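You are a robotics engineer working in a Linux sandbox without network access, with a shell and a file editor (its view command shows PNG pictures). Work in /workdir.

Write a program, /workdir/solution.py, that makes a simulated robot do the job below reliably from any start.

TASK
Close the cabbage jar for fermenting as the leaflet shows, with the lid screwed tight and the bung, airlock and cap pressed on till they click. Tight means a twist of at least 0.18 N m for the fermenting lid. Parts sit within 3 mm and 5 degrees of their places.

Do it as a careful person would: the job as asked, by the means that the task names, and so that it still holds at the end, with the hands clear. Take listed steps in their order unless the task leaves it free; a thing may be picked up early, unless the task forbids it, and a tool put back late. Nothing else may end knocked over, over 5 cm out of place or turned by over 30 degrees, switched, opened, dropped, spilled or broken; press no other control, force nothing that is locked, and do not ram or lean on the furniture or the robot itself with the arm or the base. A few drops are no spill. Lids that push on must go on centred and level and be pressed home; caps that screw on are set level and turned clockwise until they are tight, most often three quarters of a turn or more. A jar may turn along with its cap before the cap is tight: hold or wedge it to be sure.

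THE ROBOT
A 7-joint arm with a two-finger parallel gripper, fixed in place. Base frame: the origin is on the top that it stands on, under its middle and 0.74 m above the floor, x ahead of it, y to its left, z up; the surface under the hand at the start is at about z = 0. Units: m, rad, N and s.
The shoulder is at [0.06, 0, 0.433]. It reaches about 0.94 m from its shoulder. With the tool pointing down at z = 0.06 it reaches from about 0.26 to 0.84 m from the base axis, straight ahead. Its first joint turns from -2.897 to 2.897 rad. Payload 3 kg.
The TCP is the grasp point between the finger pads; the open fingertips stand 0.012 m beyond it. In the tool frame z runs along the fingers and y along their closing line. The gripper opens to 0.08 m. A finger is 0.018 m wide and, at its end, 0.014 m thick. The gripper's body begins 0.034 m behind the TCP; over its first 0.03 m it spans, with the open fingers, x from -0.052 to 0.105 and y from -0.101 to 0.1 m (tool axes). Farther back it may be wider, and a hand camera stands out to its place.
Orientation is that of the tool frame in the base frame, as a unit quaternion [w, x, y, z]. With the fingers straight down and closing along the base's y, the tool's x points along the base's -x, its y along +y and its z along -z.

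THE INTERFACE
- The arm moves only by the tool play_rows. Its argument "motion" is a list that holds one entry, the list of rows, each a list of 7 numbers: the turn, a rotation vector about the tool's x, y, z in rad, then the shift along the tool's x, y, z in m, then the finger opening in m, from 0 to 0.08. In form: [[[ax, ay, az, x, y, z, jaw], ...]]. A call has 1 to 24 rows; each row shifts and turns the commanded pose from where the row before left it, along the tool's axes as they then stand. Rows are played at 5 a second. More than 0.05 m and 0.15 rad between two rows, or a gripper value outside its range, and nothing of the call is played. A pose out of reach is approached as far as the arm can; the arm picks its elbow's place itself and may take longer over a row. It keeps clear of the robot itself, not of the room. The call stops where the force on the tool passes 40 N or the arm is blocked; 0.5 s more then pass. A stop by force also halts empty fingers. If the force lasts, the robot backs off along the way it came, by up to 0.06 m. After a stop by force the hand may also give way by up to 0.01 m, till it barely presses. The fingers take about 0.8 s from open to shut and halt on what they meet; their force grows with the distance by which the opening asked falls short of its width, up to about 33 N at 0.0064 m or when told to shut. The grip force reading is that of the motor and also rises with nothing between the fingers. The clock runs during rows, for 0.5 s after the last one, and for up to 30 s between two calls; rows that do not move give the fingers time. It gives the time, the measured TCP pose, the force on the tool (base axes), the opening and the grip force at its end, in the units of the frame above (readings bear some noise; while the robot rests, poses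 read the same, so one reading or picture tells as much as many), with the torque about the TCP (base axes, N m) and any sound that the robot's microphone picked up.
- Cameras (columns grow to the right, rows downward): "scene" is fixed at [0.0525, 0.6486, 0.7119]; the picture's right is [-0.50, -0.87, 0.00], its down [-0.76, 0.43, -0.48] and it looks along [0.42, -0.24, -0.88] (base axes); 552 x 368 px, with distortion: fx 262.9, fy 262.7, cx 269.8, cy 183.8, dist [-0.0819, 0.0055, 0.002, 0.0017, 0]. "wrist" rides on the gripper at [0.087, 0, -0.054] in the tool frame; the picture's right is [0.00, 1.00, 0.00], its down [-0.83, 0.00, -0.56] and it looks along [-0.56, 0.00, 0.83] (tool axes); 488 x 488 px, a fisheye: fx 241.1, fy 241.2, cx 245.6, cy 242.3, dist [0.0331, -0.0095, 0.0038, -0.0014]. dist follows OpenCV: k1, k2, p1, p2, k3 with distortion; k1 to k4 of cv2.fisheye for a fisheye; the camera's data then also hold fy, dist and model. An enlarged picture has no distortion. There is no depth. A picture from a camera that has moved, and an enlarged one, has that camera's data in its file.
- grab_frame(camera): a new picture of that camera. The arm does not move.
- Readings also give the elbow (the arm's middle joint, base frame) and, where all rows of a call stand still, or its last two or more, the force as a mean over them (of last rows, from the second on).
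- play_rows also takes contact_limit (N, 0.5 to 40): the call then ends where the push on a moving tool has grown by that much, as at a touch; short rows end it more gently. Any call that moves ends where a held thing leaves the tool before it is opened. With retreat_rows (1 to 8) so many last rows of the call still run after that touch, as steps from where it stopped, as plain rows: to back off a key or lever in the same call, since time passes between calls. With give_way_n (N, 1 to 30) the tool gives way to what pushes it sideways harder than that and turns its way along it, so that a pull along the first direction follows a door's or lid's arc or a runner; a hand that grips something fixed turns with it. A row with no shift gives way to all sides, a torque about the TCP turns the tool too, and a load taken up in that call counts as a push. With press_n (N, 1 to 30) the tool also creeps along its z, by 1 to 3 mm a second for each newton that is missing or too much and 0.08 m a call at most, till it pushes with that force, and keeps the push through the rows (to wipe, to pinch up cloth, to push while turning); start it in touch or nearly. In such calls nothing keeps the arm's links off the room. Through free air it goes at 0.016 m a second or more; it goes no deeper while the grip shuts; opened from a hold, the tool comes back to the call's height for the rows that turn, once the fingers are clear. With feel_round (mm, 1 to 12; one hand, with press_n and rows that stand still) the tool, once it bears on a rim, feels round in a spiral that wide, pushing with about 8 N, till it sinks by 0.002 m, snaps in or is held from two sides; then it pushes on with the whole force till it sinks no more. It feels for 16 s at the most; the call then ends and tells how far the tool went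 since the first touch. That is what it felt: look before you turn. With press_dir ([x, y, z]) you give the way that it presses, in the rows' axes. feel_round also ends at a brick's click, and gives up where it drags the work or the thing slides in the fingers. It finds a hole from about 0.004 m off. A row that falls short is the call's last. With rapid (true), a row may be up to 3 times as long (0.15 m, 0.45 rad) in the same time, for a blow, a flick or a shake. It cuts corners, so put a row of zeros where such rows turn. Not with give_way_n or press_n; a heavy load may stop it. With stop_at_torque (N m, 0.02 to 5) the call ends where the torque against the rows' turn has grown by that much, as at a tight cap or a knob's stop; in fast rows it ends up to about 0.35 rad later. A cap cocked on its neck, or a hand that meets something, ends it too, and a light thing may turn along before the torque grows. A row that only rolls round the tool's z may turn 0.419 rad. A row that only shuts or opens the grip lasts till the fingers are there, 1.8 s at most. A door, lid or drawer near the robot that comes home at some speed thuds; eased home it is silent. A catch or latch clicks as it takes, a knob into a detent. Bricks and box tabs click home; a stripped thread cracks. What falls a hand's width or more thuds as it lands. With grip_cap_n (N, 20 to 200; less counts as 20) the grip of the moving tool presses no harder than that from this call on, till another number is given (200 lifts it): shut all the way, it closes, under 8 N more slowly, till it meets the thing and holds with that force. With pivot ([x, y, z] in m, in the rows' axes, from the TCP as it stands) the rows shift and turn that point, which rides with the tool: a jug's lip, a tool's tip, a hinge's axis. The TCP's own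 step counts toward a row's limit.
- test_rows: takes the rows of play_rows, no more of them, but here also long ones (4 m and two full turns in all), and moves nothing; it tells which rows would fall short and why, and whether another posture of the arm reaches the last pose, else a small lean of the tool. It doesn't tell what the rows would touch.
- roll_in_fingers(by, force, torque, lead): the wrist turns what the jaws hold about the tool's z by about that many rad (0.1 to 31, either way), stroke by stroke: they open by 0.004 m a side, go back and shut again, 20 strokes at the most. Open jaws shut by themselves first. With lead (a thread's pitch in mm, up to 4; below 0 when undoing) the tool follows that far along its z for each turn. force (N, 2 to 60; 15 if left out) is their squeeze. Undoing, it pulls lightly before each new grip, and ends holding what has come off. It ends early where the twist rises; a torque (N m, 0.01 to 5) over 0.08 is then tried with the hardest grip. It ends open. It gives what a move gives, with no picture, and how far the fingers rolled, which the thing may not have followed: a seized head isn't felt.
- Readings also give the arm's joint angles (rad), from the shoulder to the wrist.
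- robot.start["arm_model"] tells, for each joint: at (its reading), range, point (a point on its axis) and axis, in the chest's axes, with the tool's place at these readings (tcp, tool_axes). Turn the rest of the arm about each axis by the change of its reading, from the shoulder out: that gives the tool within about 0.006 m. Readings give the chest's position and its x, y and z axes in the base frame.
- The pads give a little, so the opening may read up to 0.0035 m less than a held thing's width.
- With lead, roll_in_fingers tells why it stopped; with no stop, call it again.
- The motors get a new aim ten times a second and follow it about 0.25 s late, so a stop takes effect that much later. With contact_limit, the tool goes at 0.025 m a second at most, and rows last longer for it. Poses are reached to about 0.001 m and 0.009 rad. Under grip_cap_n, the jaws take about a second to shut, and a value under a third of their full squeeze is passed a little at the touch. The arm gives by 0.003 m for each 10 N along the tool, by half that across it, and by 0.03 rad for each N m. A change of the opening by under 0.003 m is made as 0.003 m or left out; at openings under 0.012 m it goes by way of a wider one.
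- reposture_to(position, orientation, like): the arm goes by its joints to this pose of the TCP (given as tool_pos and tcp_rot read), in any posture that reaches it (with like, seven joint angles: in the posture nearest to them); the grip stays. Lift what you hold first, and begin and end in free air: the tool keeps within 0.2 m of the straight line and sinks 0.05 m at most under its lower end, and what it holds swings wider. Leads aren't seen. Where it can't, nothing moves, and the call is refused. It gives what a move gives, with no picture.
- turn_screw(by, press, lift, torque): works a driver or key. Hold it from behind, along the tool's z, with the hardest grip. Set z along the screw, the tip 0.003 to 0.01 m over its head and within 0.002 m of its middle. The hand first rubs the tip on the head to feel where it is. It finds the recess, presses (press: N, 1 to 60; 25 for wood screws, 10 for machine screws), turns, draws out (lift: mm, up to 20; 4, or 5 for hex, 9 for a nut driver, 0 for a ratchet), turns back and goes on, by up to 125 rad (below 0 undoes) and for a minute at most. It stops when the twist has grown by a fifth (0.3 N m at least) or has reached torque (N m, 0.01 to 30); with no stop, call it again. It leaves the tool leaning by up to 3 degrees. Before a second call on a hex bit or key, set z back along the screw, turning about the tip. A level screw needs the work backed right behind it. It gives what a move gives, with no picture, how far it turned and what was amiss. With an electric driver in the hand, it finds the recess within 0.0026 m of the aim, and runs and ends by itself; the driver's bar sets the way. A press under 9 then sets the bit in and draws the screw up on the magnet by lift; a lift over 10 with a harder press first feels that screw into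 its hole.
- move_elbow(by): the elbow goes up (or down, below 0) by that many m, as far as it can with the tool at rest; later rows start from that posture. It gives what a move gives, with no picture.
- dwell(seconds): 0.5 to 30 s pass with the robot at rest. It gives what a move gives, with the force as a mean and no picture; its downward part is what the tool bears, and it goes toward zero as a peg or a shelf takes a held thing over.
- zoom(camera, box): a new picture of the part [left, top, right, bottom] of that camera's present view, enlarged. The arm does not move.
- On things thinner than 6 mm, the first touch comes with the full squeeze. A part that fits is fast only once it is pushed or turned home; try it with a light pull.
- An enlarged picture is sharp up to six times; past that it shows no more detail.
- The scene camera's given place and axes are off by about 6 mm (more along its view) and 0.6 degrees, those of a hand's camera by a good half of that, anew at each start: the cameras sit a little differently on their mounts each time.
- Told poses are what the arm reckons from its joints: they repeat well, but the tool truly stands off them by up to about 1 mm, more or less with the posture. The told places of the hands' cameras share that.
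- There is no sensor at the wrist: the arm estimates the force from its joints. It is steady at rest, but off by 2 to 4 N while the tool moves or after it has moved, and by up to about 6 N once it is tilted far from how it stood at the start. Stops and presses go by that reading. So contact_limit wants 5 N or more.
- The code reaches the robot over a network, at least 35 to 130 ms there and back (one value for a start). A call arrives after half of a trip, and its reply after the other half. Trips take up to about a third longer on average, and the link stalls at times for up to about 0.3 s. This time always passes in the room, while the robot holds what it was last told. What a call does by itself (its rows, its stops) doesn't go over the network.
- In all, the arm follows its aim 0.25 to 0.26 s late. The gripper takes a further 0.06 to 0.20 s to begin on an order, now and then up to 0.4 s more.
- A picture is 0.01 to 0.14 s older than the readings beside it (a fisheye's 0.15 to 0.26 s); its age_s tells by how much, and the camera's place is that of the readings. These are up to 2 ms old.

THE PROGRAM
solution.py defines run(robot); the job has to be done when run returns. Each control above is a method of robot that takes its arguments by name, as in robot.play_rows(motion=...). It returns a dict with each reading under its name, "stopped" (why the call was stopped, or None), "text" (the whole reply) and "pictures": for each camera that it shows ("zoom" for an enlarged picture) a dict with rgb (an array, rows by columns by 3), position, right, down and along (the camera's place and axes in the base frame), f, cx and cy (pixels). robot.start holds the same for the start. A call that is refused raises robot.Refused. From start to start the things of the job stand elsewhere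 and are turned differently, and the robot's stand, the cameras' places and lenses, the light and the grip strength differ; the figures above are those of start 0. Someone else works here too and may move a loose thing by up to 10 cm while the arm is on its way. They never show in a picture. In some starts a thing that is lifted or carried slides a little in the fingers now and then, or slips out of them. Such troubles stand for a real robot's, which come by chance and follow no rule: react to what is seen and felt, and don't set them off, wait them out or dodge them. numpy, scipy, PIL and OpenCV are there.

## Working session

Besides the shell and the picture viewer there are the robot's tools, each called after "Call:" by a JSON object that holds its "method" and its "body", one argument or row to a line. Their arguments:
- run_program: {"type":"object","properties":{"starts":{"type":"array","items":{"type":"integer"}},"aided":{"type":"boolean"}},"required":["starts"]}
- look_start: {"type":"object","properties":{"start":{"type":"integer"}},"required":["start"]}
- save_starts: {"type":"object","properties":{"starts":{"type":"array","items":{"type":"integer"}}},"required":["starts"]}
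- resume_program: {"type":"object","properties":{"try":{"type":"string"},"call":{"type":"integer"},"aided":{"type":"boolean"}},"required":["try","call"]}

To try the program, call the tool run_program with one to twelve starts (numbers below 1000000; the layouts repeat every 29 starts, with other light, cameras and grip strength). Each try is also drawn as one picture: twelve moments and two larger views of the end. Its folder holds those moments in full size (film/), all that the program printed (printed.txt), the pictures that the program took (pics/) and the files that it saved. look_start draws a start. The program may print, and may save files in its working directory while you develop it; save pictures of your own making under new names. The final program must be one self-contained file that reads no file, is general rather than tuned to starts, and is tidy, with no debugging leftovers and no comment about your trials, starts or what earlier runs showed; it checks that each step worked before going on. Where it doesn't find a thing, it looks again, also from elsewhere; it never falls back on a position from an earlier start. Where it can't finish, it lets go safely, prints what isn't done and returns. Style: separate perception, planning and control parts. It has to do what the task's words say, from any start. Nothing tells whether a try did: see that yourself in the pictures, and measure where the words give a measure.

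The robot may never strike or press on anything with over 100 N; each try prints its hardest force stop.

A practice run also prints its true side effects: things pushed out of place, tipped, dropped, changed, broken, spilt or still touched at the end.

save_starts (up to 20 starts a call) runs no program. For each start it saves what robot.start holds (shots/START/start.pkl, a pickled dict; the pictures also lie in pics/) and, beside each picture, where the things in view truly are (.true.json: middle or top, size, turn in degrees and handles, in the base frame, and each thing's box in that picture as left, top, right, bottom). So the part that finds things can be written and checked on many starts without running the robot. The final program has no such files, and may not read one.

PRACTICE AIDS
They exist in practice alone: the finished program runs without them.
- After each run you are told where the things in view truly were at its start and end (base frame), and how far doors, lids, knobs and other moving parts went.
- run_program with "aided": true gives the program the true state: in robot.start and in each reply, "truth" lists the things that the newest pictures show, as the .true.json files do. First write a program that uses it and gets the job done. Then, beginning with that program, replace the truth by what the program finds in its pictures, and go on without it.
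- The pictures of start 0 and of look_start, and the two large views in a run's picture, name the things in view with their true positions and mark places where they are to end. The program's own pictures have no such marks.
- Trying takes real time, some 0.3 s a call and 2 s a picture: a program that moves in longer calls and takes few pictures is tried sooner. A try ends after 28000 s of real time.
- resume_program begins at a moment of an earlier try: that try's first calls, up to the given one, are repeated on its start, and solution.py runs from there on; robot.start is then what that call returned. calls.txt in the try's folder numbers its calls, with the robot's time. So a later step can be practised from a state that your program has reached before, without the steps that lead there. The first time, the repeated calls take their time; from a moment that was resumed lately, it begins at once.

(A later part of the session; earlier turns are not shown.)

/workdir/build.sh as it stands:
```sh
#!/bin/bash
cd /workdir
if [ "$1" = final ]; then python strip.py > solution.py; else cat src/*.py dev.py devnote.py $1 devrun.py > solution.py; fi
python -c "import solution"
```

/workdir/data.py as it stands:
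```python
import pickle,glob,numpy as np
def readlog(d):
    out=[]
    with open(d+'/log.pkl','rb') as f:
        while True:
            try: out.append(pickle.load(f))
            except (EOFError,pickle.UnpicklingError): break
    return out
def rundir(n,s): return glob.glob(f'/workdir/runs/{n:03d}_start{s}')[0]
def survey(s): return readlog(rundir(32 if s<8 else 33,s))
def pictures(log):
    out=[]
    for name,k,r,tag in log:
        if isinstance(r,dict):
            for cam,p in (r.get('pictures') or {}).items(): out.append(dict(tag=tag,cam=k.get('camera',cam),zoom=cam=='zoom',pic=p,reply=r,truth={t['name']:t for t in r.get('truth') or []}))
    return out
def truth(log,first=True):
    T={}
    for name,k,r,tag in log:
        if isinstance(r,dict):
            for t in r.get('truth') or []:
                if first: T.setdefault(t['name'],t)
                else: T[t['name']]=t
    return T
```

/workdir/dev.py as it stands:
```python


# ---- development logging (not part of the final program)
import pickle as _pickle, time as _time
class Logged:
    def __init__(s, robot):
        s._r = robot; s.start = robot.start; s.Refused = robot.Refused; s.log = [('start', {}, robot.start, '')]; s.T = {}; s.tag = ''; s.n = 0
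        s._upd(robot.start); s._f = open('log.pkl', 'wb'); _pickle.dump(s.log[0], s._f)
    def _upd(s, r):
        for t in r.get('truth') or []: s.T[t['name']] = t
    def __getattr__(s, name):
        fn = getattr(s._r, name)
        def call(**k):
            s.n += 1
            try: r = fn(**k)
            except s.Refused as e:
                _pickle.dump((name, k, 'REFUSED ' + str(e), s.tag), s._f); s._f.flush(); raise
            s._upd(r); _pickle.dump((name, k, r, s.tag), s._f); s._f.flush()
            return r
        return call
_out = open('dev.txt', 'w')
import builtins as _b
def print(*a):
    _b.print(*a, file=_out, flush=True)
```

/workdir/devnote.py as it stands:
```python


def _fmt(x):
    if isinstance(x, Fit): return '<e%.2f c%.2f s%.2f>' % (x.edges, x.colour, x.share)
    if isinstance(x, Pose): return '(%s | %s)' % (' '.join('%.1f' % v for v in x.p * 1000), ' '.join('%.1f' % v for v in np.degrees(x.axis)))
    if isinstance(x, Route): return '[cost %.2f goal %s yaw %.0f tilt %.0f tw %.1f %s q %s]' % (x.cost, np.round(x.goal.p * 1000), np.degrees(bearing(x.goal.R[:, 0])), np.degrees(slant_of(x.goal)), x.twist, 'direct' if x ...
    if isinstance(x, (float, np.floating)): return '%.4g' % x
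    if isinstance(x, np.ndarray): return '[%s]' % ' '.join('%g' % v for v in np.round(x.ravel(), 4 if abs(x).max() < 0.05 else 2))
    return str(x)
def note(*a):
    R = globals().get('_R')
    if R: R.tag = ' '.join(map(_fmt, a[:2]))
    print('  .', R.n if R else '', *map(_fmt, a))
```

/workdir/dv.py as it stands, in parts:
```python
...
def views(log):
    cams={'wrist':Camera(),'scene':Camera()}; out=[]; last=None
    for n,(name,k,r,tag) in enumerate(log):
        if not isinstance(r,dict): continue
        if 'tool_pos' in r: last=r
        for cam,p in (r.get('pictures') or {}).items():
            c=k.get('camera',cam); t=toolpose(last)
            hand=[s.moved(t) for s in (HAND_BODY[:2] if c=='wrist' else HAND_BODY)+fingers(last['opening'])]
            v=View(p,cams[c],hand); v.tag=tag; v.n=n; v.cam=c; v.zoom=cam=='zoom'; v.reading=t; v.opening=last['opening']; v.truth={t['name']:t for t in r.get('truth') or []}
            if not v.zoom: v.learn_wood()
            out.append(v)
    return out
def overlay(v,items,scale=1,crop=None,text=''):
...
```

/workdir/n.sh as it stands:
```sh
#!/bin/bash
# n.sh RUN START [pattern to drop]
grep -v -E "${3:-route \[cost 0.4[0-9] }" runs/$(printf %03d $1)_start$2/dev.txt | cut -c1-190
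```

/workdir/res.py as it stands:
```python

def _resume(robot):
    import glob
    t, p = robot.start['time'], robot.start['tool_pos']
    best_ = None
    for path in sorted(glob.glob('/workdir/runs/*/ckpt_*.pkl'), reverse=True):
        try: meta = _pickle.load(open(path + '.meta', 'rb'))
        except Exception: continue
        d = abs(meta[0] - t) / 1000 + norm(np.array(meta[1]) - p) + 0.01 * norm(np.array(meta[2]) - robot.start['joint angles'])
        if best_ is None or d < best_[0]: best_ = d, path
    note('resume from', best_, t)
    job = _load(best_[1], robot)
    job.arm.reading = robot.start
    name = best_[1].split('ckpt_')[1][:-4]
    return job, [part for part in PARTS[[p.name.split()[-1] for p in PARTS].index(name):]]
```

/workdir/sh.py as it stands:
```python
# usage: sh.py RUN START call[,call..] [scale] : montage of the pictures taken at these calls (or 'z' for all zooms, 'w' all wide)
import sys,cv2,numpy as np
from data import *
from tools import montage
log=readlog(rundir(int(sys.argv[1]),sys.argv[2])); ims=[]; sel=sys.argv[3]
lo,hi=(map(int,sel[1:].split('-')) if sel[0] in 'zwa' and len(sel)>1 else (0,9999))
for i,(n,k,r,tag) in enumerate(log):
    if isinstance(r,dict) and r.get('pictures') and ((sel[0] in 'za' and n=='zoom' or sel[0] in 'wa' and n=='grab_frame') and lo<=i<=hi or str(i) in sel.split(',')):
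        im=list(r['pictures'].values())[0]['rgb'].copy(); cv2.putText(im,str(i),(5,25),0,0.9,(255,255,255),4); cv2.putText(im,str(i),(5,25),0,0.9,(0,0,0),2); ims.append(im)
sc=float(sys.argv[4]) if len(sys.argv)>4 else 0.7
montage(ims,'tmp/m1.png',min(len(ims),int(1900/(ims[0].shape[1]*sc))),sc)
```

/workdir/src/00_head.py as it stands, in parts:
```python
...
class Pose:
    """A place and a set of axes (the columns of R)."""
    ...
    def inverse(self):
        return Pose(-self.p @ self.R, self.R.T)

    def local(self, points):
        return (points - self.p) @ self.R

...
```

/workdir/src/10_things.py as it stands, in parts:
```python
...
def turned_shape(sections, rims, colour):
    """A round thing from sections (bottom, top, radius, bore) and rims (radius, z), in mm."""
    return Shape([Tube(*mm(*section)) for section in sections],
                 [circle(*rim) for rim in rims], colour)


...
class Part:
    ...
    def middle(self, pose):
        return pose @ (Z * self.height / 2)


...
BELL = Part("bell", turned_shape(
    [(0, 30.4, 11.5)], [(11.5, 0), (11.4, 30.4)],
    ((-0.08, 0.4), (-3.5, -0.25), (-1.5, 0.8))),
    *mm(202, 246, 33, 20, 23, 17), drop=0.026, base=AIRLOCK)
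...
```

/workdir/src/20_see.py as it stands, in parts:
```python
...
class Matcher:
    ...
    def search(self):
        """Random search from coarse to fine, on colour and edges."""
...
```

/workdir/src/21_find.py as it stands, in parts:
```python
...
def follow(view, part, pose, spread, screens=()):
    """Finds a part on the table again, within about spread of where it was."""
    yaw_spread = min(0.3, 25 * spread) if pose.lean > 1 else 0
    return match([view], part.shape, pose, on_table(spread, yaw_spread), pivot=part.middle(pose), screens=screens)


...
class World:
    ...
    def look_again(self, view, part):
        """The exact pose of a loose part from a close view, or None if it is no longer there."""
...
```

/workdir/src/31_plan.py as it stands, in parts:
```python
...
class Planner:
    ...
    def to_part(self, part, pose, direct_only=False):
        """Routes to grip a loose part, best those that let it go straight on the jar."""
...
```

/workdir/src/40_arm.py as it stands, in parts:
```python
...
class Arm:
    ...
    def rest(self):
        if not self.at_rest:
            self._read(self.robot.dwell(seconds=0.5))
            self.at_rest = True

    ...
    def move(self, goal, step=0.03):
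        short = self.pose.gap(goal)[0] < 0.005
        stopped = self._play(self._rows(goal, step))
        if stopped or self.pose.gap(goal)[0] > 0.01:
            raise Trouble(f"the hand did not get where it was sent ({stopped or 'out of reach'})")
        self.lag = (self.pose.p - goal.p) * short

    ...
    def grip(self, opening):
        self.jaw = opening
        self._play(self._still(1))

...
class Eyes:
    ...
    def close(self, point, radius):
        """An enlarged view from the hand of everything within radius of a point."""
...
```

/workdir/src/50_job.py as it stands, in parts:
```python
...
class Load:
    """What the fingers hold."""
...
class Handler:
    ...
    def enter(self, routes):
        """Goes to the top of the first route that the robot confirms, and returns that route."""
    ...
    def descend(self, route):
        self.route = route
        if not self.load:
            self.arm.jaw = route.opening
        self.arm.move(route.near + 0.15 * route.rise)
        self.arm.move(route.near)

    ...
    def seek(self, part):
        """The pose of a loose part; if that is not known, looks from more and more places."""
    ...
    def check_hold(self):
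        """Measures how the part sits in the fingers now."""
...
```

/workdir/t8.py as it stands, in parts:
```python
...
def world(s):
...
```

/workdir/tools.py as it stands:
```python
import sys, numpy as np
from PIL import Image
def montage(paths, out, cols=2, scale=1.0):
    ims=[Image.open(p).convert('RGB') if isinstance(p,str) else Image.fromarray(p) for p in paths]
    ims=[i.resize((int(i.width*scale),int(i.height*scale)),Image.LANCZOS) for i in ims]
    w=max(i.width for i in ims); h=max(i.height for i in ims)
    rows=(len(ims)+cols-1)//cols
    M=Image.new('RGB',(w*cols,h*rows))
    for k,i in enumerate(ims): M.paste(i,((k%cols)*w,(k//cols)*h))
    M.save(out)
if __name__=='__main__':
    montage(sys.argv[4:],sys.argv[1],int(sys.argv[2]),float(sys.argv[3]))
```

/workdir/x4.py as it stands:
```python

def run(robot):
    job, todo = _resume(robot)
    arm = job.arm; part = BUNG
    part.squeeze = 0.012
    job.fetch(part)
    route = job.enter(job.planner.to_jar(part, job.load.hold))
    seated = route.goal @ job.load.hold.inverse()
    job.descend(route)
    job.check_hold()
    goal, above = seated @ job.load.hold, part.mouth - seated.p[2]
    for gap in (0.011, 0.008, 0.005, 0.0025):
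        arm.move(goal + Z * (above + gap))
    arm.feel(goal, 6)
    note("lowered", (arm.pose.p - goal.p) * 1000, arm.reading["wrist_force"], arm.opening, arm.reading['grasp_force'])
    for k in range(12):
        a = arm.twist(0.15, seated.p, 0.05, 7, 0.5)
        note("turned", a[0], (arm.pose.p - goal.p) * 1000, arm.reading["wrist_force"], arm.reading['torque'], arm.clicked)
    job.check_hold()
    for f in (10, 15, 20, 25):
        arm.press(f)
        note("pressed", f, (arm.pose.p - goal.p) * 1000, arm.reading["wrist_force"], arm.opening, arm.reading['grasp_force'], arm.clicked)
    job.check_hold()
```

```bash
cd /workdir; ./n.sh 41 14
```

```text
  . 0 resume from (np.float64(0.0003236067977499202), '/workdir/runs/039_start14/ckpt_bung.pkl') 341.7
  . 0 route [cost 1.97 goal [405. 194.  25.] yaw 135 tilt 0 tw 0.0 direct q [ 0.5 -0.3  0.   2.7  0.   0.8  1.3]]
  . 8 close look bung <e0.93 c0.99 s1.00>
  . 8 correction 0.001897 0 0.007812
  . 12 gripped bung 0.0173 18.6 [0.0004 -0 -0.0007]
Traceback (most recent call last):
  File "solution.py", line 1909, in run
    try: _run(robot)
         ~~~~^^^^^^^
  File "solution.py", line 1862, in run
    job.fetch(part)
    ~~~~~~~~~^^^^^^
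  File "solution.py", line 1649, in fetch
    if self.take(part):
       ~~~~~~~~~^^^^^^
  File "solution.py", line 1557, in take
    self.close_on(part, seen)
    ~~~~~~~~~~~~~^^^^^^^^^^^^
  File "solution.py", line 1572, in close_on
    raise Trouble(f"the fingers shut to {1000 * self.arm.opening:.0f} mm, which is not the {part.name}")
<run_path>.Trouble: the fingers shut to 17 mm, which is not the bung

  . 12 cpu 2.941
```

```bash
cd /workdir; python - <<'EOF'
s=open('x4.py').read()
s=s.replace("    part.squeeze = 0.012\n","").replace("    job.descend(route)\n","    job.descend(route)\n    arm.grip(0.012)\n")
open('x4.py','w').write(s)
EOF
./build.sh "res.py x4.py"
```

```text
(no output)
```

Call:
{"method": "resume_program", "body": {
  "try": "039_start14",
  "call": 199,
  "aided": true
}}

```text
start 14: the program ran to its end; ended at 400 s after 46 calls; force stops 0; side effects: kr bung is still touched; picture: runs/042_start14/film.png
truly, at the start (base frame, m): follower disc middle [0.551, 0.291, 0.025], turned 1.0 degrees; stoneware weight middle [0.474, 0.394, 0.02], turned -110.0 degrees; rim seal middle [0.623, 0.544, 0.006], turned 17.0 degrees; airlock bell middle [0.415, 0.047, 0.016], turned 68.0 degrees; fermenting lid middle [0.686, 0.198, 0.021], turned 36.0 degrees; rubber bung middle [0.405, 0.194, 0.011], turned 90.0 degrees; airlock middle [0.262, 0.031, 0.017], turned 57.0 degrees; airlock cap middle [0.375, -0.122, 0.008], turned -101.0 degrees; cabbage jar middle [0.506, 0.145, 0.079], turned -135.0 degrees
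truly, at the end (base frame, m): follower disc middle [0.508, 0.144, 0.119], turned -63.0 degrees; stoneware weight middle [0.507, 0.144, 0.119], turned -145.0 degrees; airlock bell middle [0.415, 0.047, 0.016], turned 68.0 degrees; fermenting lid middle [0.505, 0.145, 0.151], turned 101.0 degrees; rubber bung middle [0.505, 0.145, 0.173], turned 99.0 degrees; airlock middle [0.262, 0.031, 0.017], turned 57.0 degrees; airlock cap middle [0.375, -0.122, 0.008], turned -101.0 degrees; cabbage jar middle [0.505, 0.145, 0.079], turned -138.0 degrees; leaflet middle [0.738, -0.023, 0.133], turned -142.0 degrees; drying block middle [0.262, -0.078, 0.011], turned -135.0 degrees
```

```bash
cd /workdir; ./n.sh 42 14
```

```text
  . 0 resume from (np.float64(0.0003236067977499202), '/workdir/runs/039_start14/ckpt_bung.pkl') 341.7
  . 0 route [cost 1.97 goal [405. 194.  25.] yaw 135 tilt 0 tw 0.0 direct q [ 0.5 -0.3  0.   2.7  0.   0.8  1.3]]
  . 8 close look bung <e0.93 c0.98 s1.00>
  . 8 correction 0.001937 0 0.007812
  . 12 gripped bung 0.0223 3.3 [-0.0002 -0.0004 0.0004]
  . 14 route [cost 0.57 goal [506. 146. 188.] yaw -135 tilt 0 tw 1.8 direct q [-0.1 -0.1  0.4  2.4  0.1  0.8 -0.5]]
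  . 21 in hand bung <e0.71 c0.89 s0.86> shift [0.2 0.11 0.07] turn [0.27 0.2 -0]
  . 26 lowered [0.66 -0.06 8.96] [1.1, 0.0, 0.5] 0.0241 36.8
  . 27 turned 0.1476 [-0.06 0.21 7.86] [0.4, 0.3, 4.3] [-0.28, 0.2, 0.3] False
  . 28 turned 0.1541 [1.03 -0.03 7.56] [1.9, 2.8, 5.5] [-0.22, 0.16, 0.07] False
  . 29 turned 0.1511 [0.9 -0.29 6.96] [-1.4, 0.0, 6.6] [-0.1, 0.24, 0.08] False
  . 30 turned 0.1455 [0.96 -0.85 5.86] [2.6, 1.8, 4.9] [0.02, 0.27, 0.15] False
  . 31 turned 0.1503 [1.21 -1.22 5.66] [3.1, -0.8, 7.5] [-0.19, 0.4, 0.15] False
  . 32 turned 0.1541 [1.66 -1.1 5.56] [3.3, -1.6, 6.7] [-0.08, 0.3, 0.07] False
  . 33 turned 0.1468 [1.49 -1.88 5.67] [5.2, -0.7, 6.9] [-0.14, 0.25, 0.25] False
  . 34 turned 0.1481 [1.2 -2.07 5.57] [4.9, 1.3, 5.2] [-0.25, 0.26, 0.09] False
  . 35 turned 0.1504 [1.01 -2.26 5.57] [3.3, -0.9, 9.3] [-0.02, 0.32, 0.14] False
  . 36 turned 0.1581 [-0.1 -1.35 4.67] [5.7, 0.5, 3.4] [0.01, 0.36, 0.0] True
  . 37 turned 0.1461 [-0.13 -1.53 4.36] [3.6, 2.9, 7.8] [-0.11, 0.05, 0.11] True
  . 38 turned 0.1477 [-0.06 -1.81 4.16] [4.3, 2.2, 6.1] [-0.08, 0.09, 0.13] True
  . 40 in hand bung <e0.81 c0.54 s0.81> shift [0.44 0.12 3.37] turn [-0.13 -0.15 0]
  . 41 pressed 10 [-0.54 -1.26 4.35] [3.4, 1.9, 9.0] 0.0223 32.4 True
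  . 42 pressed 15 [-0.44 -1.36 4.15] [1.3, 1.2, 14.1] 0.0223 32.9 True
  . 43 pressed 20 [-0.34 -1.26 3.85] [-0.5, 0.8, 18.9] 0.0223 32.2 True
  . 44 pressed 25 [-0.34 -1.36 2.75] [-2.2, -0.5, 24.4] 0.0223 32.6 True
  . 46 in hand bung <e0.80 c0.57 s0.77> shift [0.07 -0 -1.35] turn [-0.04 0.4 -0]
  . 46 cpu 3.408
```

```bash
cd /workdir; ./n.sh 39 13 | sed -n '/===== bell/,$p' | head -50; python sh.py 39 13 z380-440 0.8
```

```text
  . 380 ===== bell
  . 380 route [cost 2.03 goal [ 189. -236.   33.] yaw 165 tilt 0 tw 0.0 direct q [-1.7 -0.4  0.6  2.6  0.3  0.8 -1. ]]
  . 388 close look bell <e0.99 c0.99 s1.00>
  . 388 correction 0.001913 0 0.04164
  . 392 gripped bell 0.0217 25.7 [-0.0005 -0.0004 0.0004]
  . 394 route [cost 0.50 goal [ 362. -256.  261.] yaw -60 tilt 0 tw 0.0 direct q [-0.7 -0.4 -0.   2.7 -0.   0.9 -2.8]]
  . 400 in hand bell <e0.98 c0.76 s0.76> shift [-0.32 0.2 -0.9] turn [-0.1 -5.73 -0.01]
  . 404 at mouth [0.34 -0.08 20.98] 0.004999
  . 405 lowered [-0.26 0.12 -0.22] [0.7, 0.2, -0.6] False
  . 414 on jar bell <e0.80 c0.35 s1.00> (-1.6 3.4 0.3 | 0.3 -0.8 57.3)
bell: the bell does not sit right
bell: the hand finds no clear way
bell: the hand finds no clear way
bell: the hand finds no clear way
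bell: the hand finds no clear way
Stopped: the bell could not be put on. Not done: bell, cap.
  . 418 cpu 39.46
```

View /workdir/tmp/m1.png

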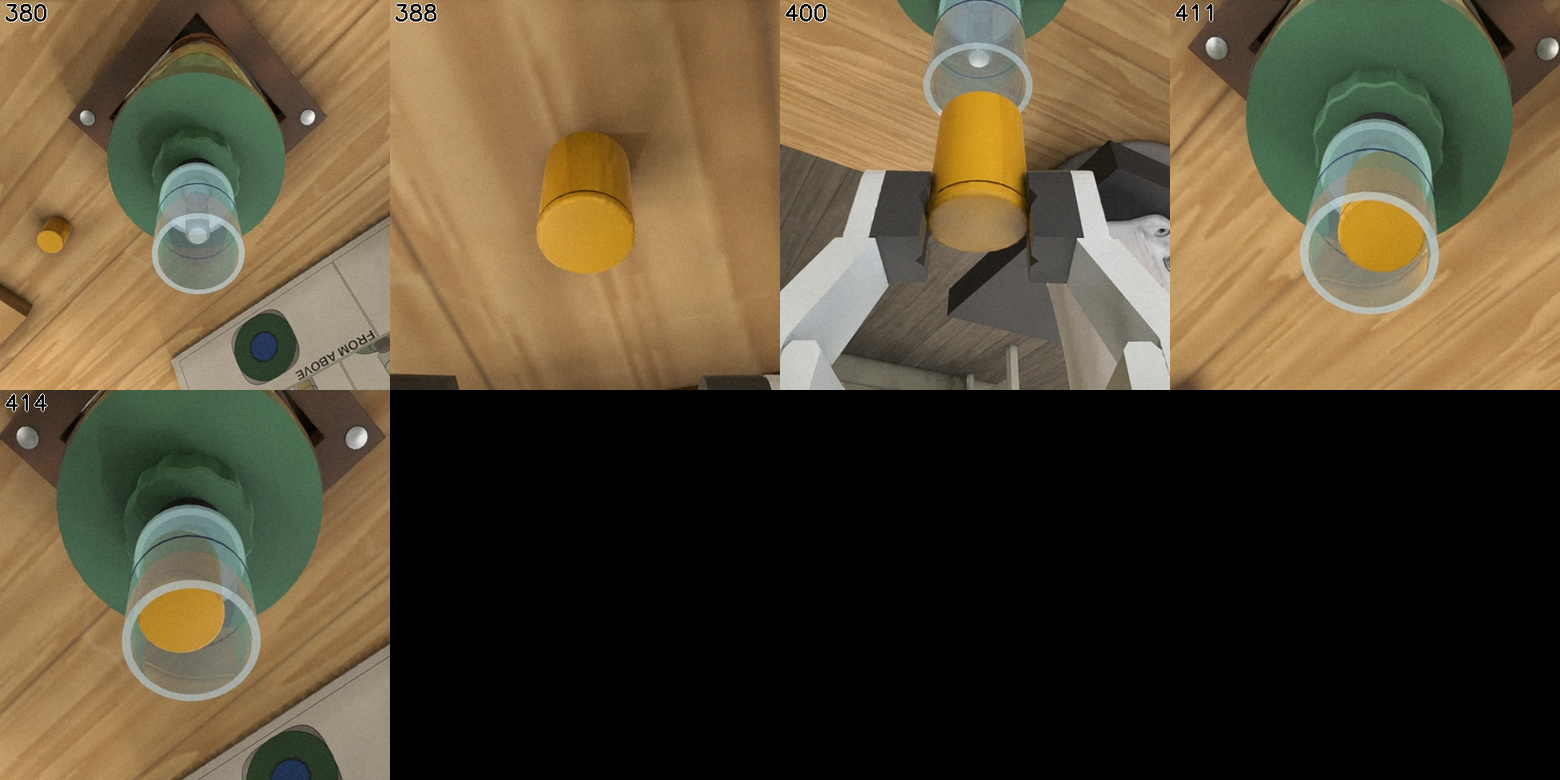

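```bash
cd /workdir; cat > x5.py <<'EOF'

def run(robot):
    job, todo = _resume(robot)
    arm = job.arm; part = BELL
    pose = job.seek(part)
    route = job.enter(job.planner.to_part(part, pose))
    job.descend(route)
    seen = job.world.look_again(job.eyes.close(part.middle(pose), part.shape.size / 2 + 0.03), part)
    hold = pose.inverse() @ route.goal
    for dz, sq in ((0, 17), (0, 21), (0.004, 17), (-0.008, 17)):
        goal = seen @ hold + Z * dz
        arm.move(goal + Z * 0.02); arm.move(goal + Z * 0.003); arm.move(goal)
        arm.grip(sq / 1000); arm.rest()
        note('gripped', dz, sq, arm.opening, arm.reading['grasp_force'], seen.local(arm.pose.p) * 1000)
        job.load = Load(part, seen.inverse() @ goal, Pose(), 0.04, arm.opening)
        job.check_hold()
        arm.move(goal + Z * 0.02)
        job.check_hold()
        arm.move(goal + Z * 0.12)
        job.check_hold()
        note('opening', arm.opening, arm.reading['grasp_force'])
        arm.move(goal + Z * 0.01)
        arm.move(goal)
        arm.grip(0.04)
        arm.move(goal + Z * 0.055)
        seen = job.world.look_again(job.eyes.close(part.middle(pose), part.shape.size / 2 + 0.03), part)
        note('seen', seen)
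EOF
./build.sh "res.py x5.py"
```

```text
(no output)
```

Call:
{"method": "resume_program", "body": {
  "try": "039_start13",
  "call": 380,
  "aided": true
}}

```text
start 13: the program ran to its end; ended at 627 s after 78 calls; force stops 1, the hardest at 40 N; side effects: none; picture: runs/043_start13/film.png
truly, at the start (base frame, m): follower disc middle [0.487, -0.353, 0.025], turned -88.0 degrees; stoneware weight middle [0.778, -0.138, 0.02], turned -135.0 degrees; rim seal middle [0.526, -0.121, 0.006], turned 115.0 degrees; airlock bell middle [0.191, -0.236, 0.016], turned 126.0 degrees; fermenting lid middle [0.65, -0.352, 0.021], turned 87.0 degrees; rubber bung middle [0.126, -0.364, 0.011], turned -21.0 degrees; airlock middle [0.181, -0.357, 0.017], turned -150.0 degrees; airlock cap middle [-0.069, -0.36, 0.008], turned 46.0 degrees
truly, at the end (base frame, m): follower disc middle [0.36, -0.252, 0.119], turned 100.0 degrees; airlock bell middle [0.191, -0.234, 0.016], turned 127.0 degrees; fermenting lid middle [0.361, -0.255, 0.151], turned -13.0 degrees; rubber bung middle [0.361, -0.255, 0.173], turned 170.0 degrees; airlock middle [0.361, -0.255, 0.207], turned -31.0 degrees; airlock cap middle [-0.069, -0.36, 0.008], turned 46.0 degrees; drying block middle [0.03, -0.24, 0.011], turned -180.0 degrees; cabbage jar middle [0.361, -0.255, 0.079], turned 177.0 degrees; leaflet middle [0.346, -0.537, 0.133], turned 175.0 degrees
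```

```bash
cd /workdir; ./n.sh 43 13; python sh.py 43 13 z 0.6
```

```text
  . 0 resume from (np.float64(0.00039999999999998967), '/workdir/runs/039_start13/ckpt_bell.pkl') 548.5
  . 0 route [cost 2.03 goal [ 189. -236.   33.] yaw 165 tilt 0 tw 0.0 direct q [-1.7 -0.4  0.6  2.6  0.3  0.8 -1. ]]
  . 6 close look bell <e0.97 c1.00 s1.00>
  . 11 gripped 0 17 0.0217 24.7 [-0.01 -0.06 33.2]
  . 12 in hand bell <e0.98 c0.93 s0.75> shift [0.37 0.25 -0] turn [-0.3 0.01 -0]
  . 15 in hand bell <e1.00 c0.94 s0.77> shift [-0.13 -0.04 -0.58] turn [0.48 -3.92 0.02]
  . 18 in hand bell <e0.95 c0.90 s0.77> shift [0.16 0.04 -0.02] turn [-0.07 0.17 -0.01]
  . 18 opening 0.0217 25.2
  . 24 close look bell <e0.95 c0.99 s1.00>
  . 24 seen (190.8 -235.2 0.0 | 0.0 0.0 57.3)
  . 29 gripped 0 21 0.022 17.2 [-0.44 -0.39 33.4]
  . 30 in hand bell <e0.87 c0.92 s0.84> shift [-0.43 0.24 -0.03] turn [-0.04 -0.58 0]
  . 33 in hand bell <e1.00 c0.92 s0.78> shift [0.03 -0.1 -0.74] turn [0.33 -3.79 0.01]
  . 36 in hand bell <e0.95 c0.88 s0.85> shift [0.11 0.04 0.09] turn [-0.04 0.29 -0]
  . 36 opening 0.022 17.2
  . 42 close look bell <e0.97 c0.99 s1.00>
  . 42 seen (191.5 -235.3 0.0 | 0.0 0.0 57.3)
  . 47 gripped 0.004 17 0.0217 25.1 [0.38 -0.76 36.75]
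  . 48 in hand bell <e0.98 c0.95 s0.81> shift [0.35 0.11 -0.21] turn [-0.06 -0.18 -0]
  . 51 in hand bell <e1.00 c0.95 s0.84> shift [-0.08 -0.04 -0.64] turn [0.55 -3.81 0.02]
  . 54 in hand bell <e0.95 c0.91 s0.86> shift [0.23 0 -0.28] turn [0.12 -1.1 0.01]
  . 54 opening 0.0217 26
  . 60 close look bell <e0.97 c0.99 s1.00>
  . 60 seen (190.5 -234.8 0.0 | 0.0 0.0 57.3)
  . 65 gripped -0.008 17 0.022 25.1 [0.19 0.14 25.36]
  . 66 in hand bell <e0.83 c0.75 s0.79> shift [-0.1 0.14 -0.6] turn [0.26 -4.62 0.01]
  . 69 in hand bell <e0.94 c0.84 s0.66> shift [-0.07 0.02 -0.07] turn [-0 -0.3 0]
  . 72 in hand bell <e0.90 c0.76 s0.68> shift [0.17 -0.01 0.11] turn [0.06 0.3 0]
  . 72 opening 0.022 24.9
  . 78 close look bell <e0.95 c0.99 s1.00>
  . 78 seen (191.6 -234.5 0.0 | 0.0 0.0 57.3)
  . 78 cpu 3.578
```

View /workdir/tmp/m1.png

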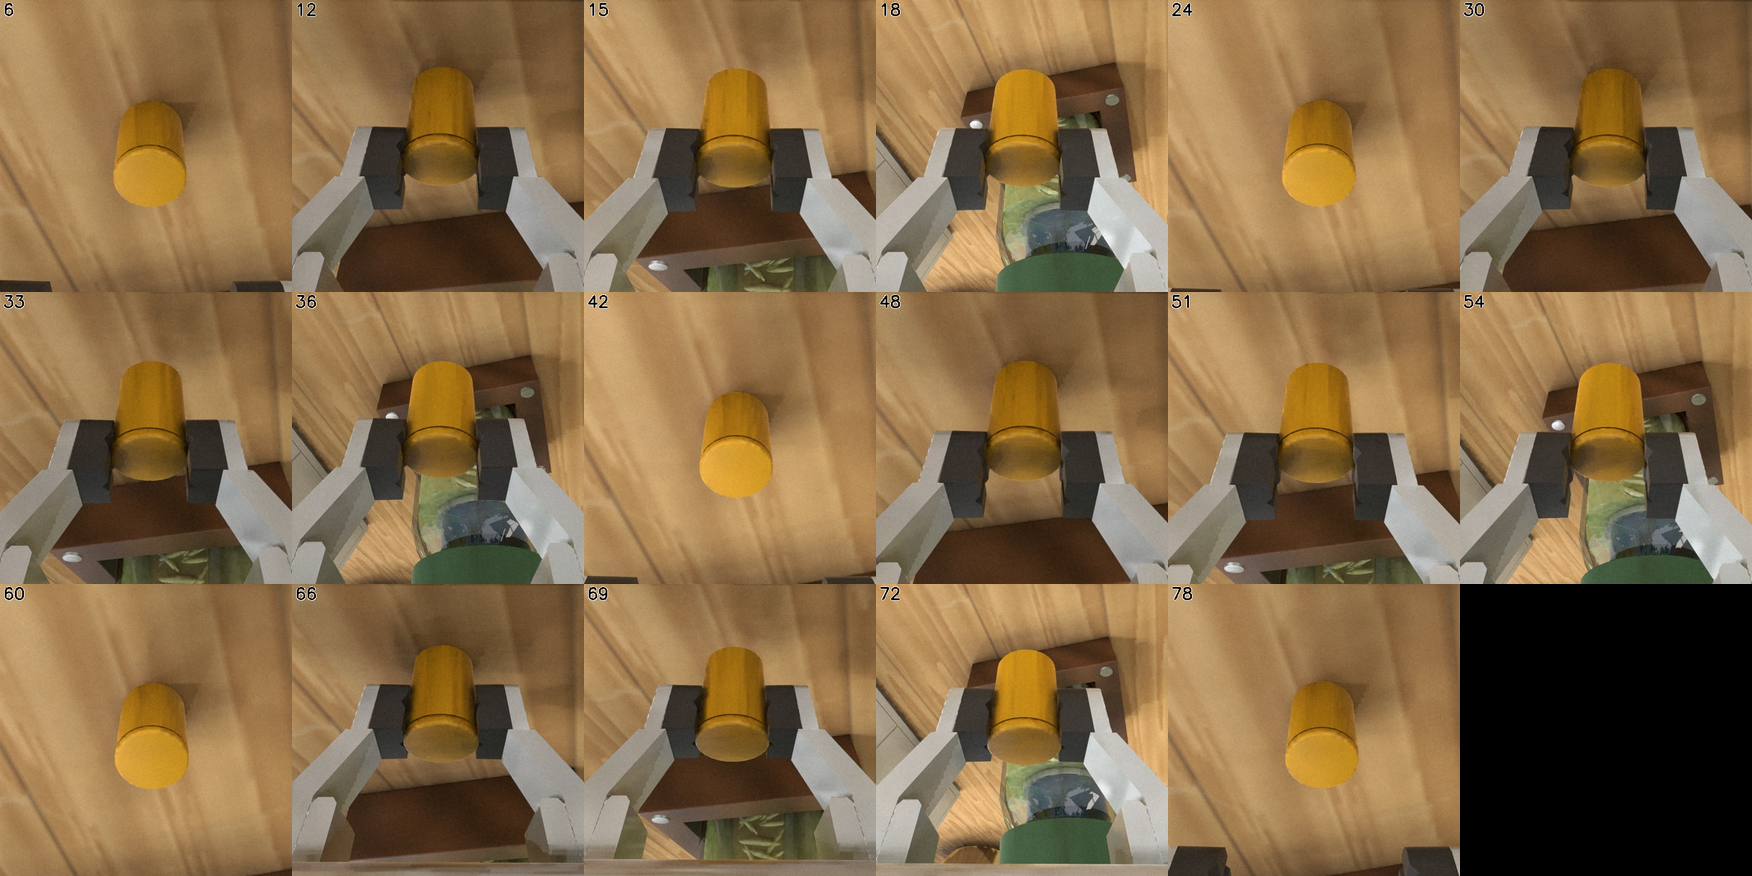

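```bash
cd /workdir; cat src/20_see.py | sed -n 150,331p
```

```text
    """Bilinear lookup for any array of pixel coordinates; zero outside the picture."""
    points = np.reshape(pixels, (-1, 2)).astype(np.float32)
    padded = np.resize(points, (len(points) // 1024 + 1, 1024, 2))
    values = cv2.remap(image, padded, None, cv2.INTER_LINEAR).reshape(-1, *image.shape[2:])
    return values[:len(points)].reshape(*np.shape(pixels)[:-1], *image.shape[2:])


class Outline:
    """The points of a shape's edges that a view shows, in the shape's own frame."""

    def __init__(self, view, shape, pose, screens=()):
        eye = pose.local(view.eye)
        lines = shape.lines + [line for solid in shape.solids for line in self._flanks(solid, eye)]
        points, tangents = (np.concatenate(column) for column in zip(*lines))
        sight = unit(eye - points)
        across = unit(np.cross(tangents, sight))
        way = np.linspace(0, 2, 81)[None, 1:, None] ** 2 * shape.size / 2 * sight[:, None]
        open_to_eye = distance(shape.solids, points[:, None] + way).min(1) > -3e-4
        through = np.concatenate([way, -way], 1)
        covered = [distance(shape.solids, (points + side * 0.0015 * across)[:, None] + through).min(1) < 0
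                   for side in (1, -1)]
        across[covered[0]] *= -1
        border = covered[0] != covered[1]
        keep = open_to_eye & view.shows(pose @ points, screens)
        self.share = keep.sum() / max(open_to_eye.sum(), 1)
        self.view, self.colour, self.points, self.border = view, shape.colour, points[keep], border[keep]
        self.pixels = view.project(pose @ self.points)
        along = unit(view.project(pose @ (points + 1e-4 * tangents)[keep]) - self.pixels)
        outward = view.project(pose @ (points + 1e-4 * across)[keep]) - self.pixels
        self.normals = along[:, ::-1] * (1, -1)
        self.normals *= np.where((self.normals * outward).sum(1) < 0, -1, 1)[:, None]

    @staticmethod
    def _flanks(solid, eye):
        if not isinstance(solid, Tube) or solid.half[2] < 0.0035 or norm(eye[:2]) < 1.05 * solid.radius:
            return []
        heights = np.linspace(-0.8, 0.8, int(solid.half[2] / 0.001))[:, None] * solid.half[2] * Z
        spread = np.arccos(solid.radius / norm(eye[:2]))
        return [(solid.pose @ (solid.radius * heading(bearing(eye) + side * spread) + heights),
                 np.tile(Z, (len(heights), 1))) for side in (1, -1)]

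    def edge_score(self, pixels, blur):
        nx, ny = self.normals.T
        weights = np.stack([nx * nx, 2 * nx * ny, ny * ny], -1)
        return (sample(self.view.edge_field(blur), pixels) * weights).sum(-1).mean(-1)

    def colour_score(self, pixels, blur, depth):
        """The shape's colour just inside its border, less that just outside."""
        if self.colour is None or not self.border.any():
            return np.zeros(pixels.shape[:-2])
        likeness, pixels = self.view.likeness(self.colour, blur), pixels[..., self.border, :]
        step = depth * self.normals[self.border]
        return (sample(likeness, pixels - step) - sample(likeness, pixels + step)).mean(-1)


@dataclass
class Fit:
    pose: Pose
    pixel: float           # size of a pixel at the shape
    edges: float = 0.0     # share of the outline that lies on an edge in the picture
    colour: float = 0.0    # contrast of the shape's colour across its border
    share: float = 0.0     # share of the outline that nothing hides

    @property
    def score(self):
        return (self.edges + self.colour) / 2


class Matcher:
    """Fits a shape to one or more views, starting from a guess.

    spread gives the guess's uncertainty as three shifts and three turns, in the given axes and
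    about the given pivot; a zero holds that freedom fixed.
    """

    def __init__(self, views, shape, guess, spread, axes=None, pivot=None, screens=()):
        self.views, self.shape, self.screens = views, shape, screens
        self.frame = Pose(guess.p if pivot is None else pivot, axes)
        self.guess = self.frame.inverse() @ guess
        self.spread = np.array(spread, float)
        self.pixel = views[0].pixel_size(guess.p)
        self.state, self.merit = np.zeros(6), 0.0

    @property
    def pose(self):
        change = self.state * self.spread
        return self.frame @ Pose(change[:3], turn(change[3:])) @ self.guess

    def _outlines(self):
        outlines = (Outline(view, self.shape, self.pose, self.screens) for view in self.views)
        return [outline for outline in outlines if len(outline.points) > 10]

    def _pixels(self, outline, states):
        change = states * self.spread
        points = (self.guess @ outline.points) @ turn(change[:, 3:]).transpose(0, 2, 1)
        return outline.view.project(self.frame @ (points + change[:, None, :3]))

    def _likeness(self, outline, states, blur):
        pixels = self._pixels(outline, states)
        return outline.edge_score(pixels, blur) + outline.colour_score(pixels, blur, 1.5 * blur)

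    def _misses(self, outline, reach):
        """For each outline point: how it moves with the state, its nearest edge, and the contrast."""
        pixels = self._pixels(outline, self.state + np.r_[np.zeros((1, 6)), 0.01 * np.eye(6)])
        slopes = ((pixels[1:] - pixels[0]) * outline.normals).sum(-1).T / 0.01
        return slopes, *outline.view.find_edges(pixels[0], outline.normals, np.ceil(reach))

    def search(self):
        """Random search from coarse to fine, on colour and edges."""
        stride = self.spread * np.repeat((1, self.shape.size / 2), 3) / self.pixel
        random, reach, outlines = np.random.default_rng(0), stride.max(), self._outlines()
        count = min(60 * 2 ** np.count_nonzero(stride > 0.2 * reach), 700)
        while reach > 0.7 and outlines:
            blur = 2 ** int(np.clip(np.log2(reach / 2), 0, 3))
            states = random.normal(size=(count, 6)) * np.minimum(1, reach / np.maximum(stride, 1e-9))
            states = self.state + states * (stride > 0) * (np.arange(count) > 0)[:, None]
            score = np.mean([self._likeness(outline, states, blur) for outline in outlines], 0)
            score -= 0.006 * (states ** 2).sum(1)
            self.state, self.merit = states[score.argmax()], score.max()
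            reach /= 2.2
        return self

    def refine(self):
        """Robust least squares on the distances to the nearest edges."""
        slack = max(0.6, 1.5e-4 / self.pixel)
        for reach in (5 * slack, 3 * slack):
            outlines = self._outlines()
            for _ in range(3 if outlines else 0):
                misses = [self._misses(outline, reach) for outline in outlines]
                slopes, offset, contrast = map(np.concatenate, zip(*misses))
                step = np.zeros(6)
                for _ in range(3):
                    weight = np.clip(contrast / 8, 0, 1) / (1 + ((offset - slopes @ step) / slack) ** 2)
                    weighted = slopes.T * weight * 40 / len(weight) / slack ** 2
                    step = np.linalg.solve(weighted @ slopes + np.eye(6), weighted @ offset - self.state)
                self.state = self.state + step
        return self

    def result(self):
        slack, ratings = max(1.0, 4e-4 / self.pixel), []
        for outline in self._outlines():
            offset, contrast = outline.view.find_edges(outline.pixels, outline.normals, np.ceil(2 * slack))
            ratings.append(((np.clip(contrast / 3 - 0.7, 0, 1) * (abs(offset) <= slack)).mean(),
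                            outline.colour_score(outline.pixels, 0, max(1.5, 0.001 / self.pixel)), outline.share))
        return Fit(self.pose, self.pixel, *(np.mean(ratings, 0) if ratings else ()))


def match(*args, **options):
    return Matcher(*args, **options).search().refine().result()


def on_table(shift, turn_spread=0.0):
    """The spread of something that can only slide and turn on the table."""
    return (shift, shift, 0, 0, 0, turn_spread)


def blobs(view, colour, z, area, wood_around=0.3):
    """Patches of a colour that have about the given area, if they lie at height z, and wood
    around them. Gives each one's place and the heading of its longest extent."""
    mask = cv2.morphologyEx((view.likeness(colour) > 0.5).astype(np.uint8), cv2.MORPH_CLOSE, np.ones((3, 3)))
    count, labels, stats, centres = cv2.connectedComponentsWithStats(mask)
    found = []
    for label, place in zip(range(1, count), view.at_height(centres, z)[1:]):
        if not norm(flat(place)) < 1.15:
            continue
        pixel = view.pixel_size(place)
        if stats[label, 4] < 8 or not 0.15 < stats[label, 4] * pixel ** 2 / area < 4:
            continue
        if not view.shows(place):
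            continue
        rows, columns = np.nonzero(labels == label)
        pixels = np.c_[columns, rows].astype(np.float32)
        hull = cv2.convexHull(pixels)[:, 0]
        around = hull + unit(hull - centres[label]) * max(3, 0.008 / pixel)
        around = np.linspace(around, np.roll(around, 1, 0), 4).reshape(-1, 2)
        if sample(view.likeness(WOOD), around).mean() < wood_around:
            continue
        points = view.at_height(pixels[::len(pixels) // 300 + 1], z)
        if np.isfinite(points).all():
            direction = np.linalg.eigh(np.cov(points.T))[1][:, -1]
            found.append((view.at_height((hull.min(0) + hull.max(0)) / 2, z)[0], bearing(direction)))
    return found
```

```bash
cd /workdir; cat > t25.py <<'EOF'
from dv import *
import re
def resumed(run,s,base):
    log=readlog(rundir(run,s)); V=views(log)
    txt=open(rundir(base,s)+'/dev.txt').read(); m=re.search(r'holder \((\S+) (\S+) (\S+) .*\[(.*)\]',txt)
    [v for v in V if v.cam=='wrist'][0].camera.error=np.array(m.group(4).split(),float)
    return log,{v.n:v for v in V if v.cam=='wrist'}
if __name__=='__main__':
    log,V=resumed(43,13,39)
    sh=turned_shape([(0,30.4,11.5)],[(11.5,0),(11.4,30.4)],BELL.shape.colour)
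    ims=[]
    v=V[6]; f=follow(v,BELL,Pose((0.191,-0.236,0)),0.004); print(f.pose.p)
    ims.append(overlay(v,[(sh,f.pose)],crop=(BELL.middle(f.pose),0.024,800)))
    v=V[12]; p=f.pose
    ims.append(overlay(v,[(sh,p)],crop=(BELL.middle(p),0.024,800)))
    montage(ims,'tmp/m1.png',2,1)
EOF
python t25.py
```

```text
Traceback (most recent call last):
  File "/workdir/t25.py", line 9, in <module>
    log,V=resumed(43,13,39)
          ~~~~~~~^^^^^^^^^^
  File "/workdir/t25.py", line 4, in resumed
    log=readlog(rundir(run,s)); V=views(log)
                                  ~~~~~^^^^^
  File "/workdir/dv.py", line 19, in views
    v=View(p,cams[c],hand); v.tag=tag; v.n=n; v.cam=c; v.zoom=cam=='zoom'; v.reading=t; v.opening=last['opening']; v.truth={t['name']:t for t in r.get('truth') or []}
             ~~~~^^^
KeyError: 'zoom'
```

View /workdir/tmp/m1.png

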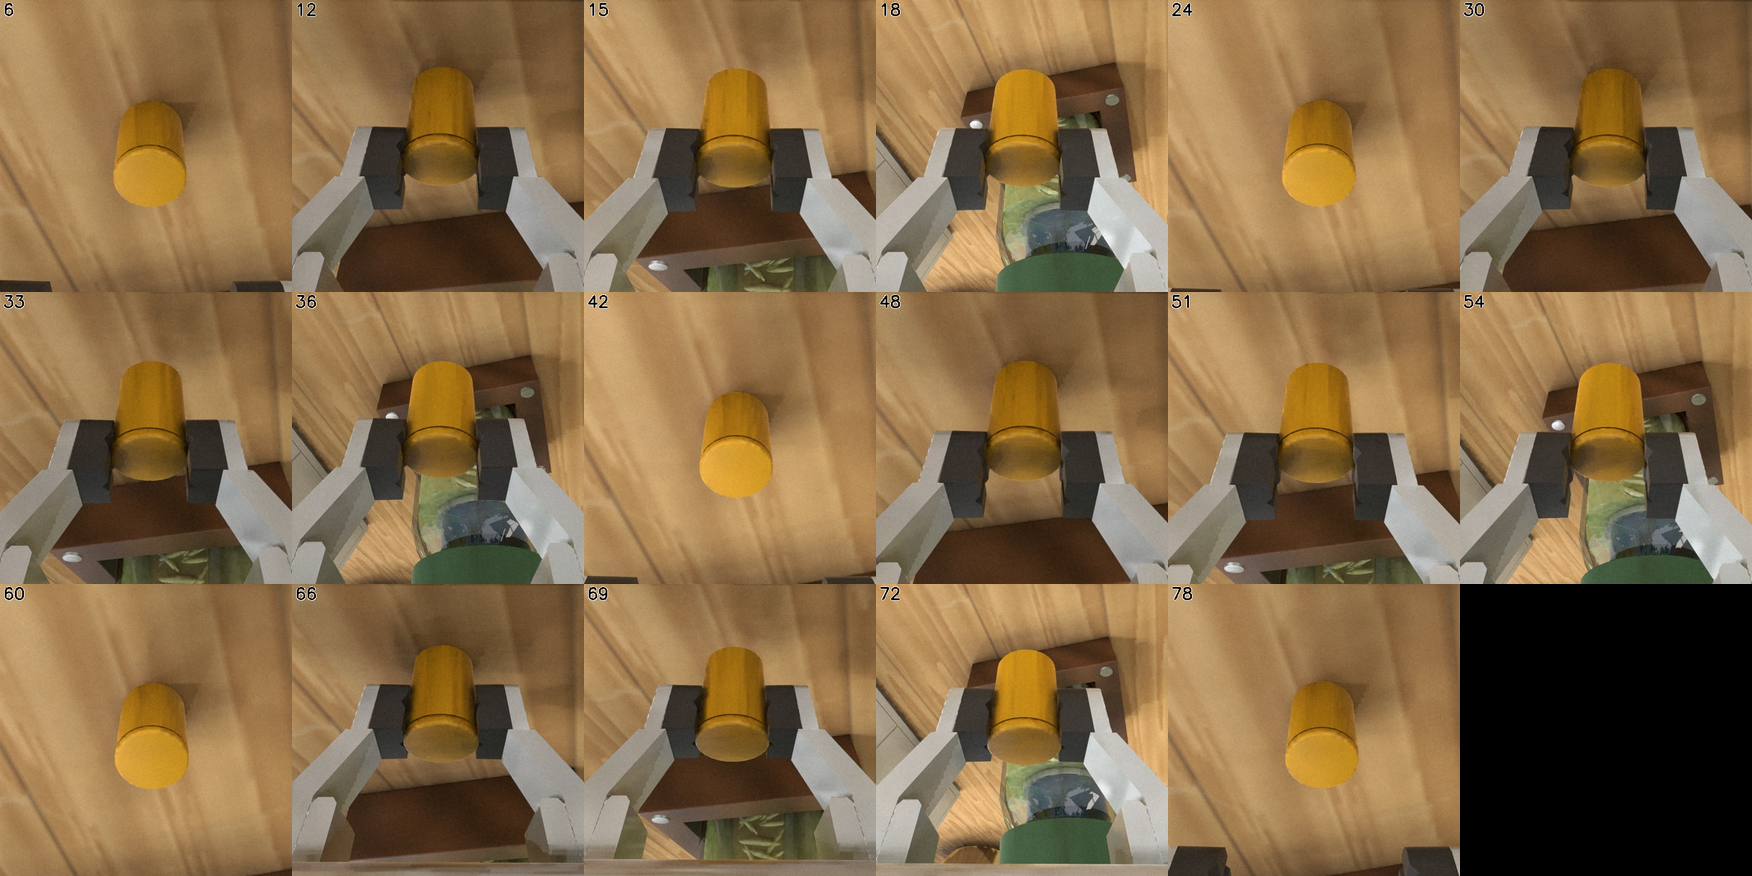

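```bash
cd /workdir; sed -i "s/c=k.get('camera',cam); t=toolpose(last)/c=k.get('camera','wrist' if cam=='zoom' else cam); t=toolpose(last)/" dv.py; python t25.py
```

```text
[ 0.19110433 -0.23599181  0.        ]
```

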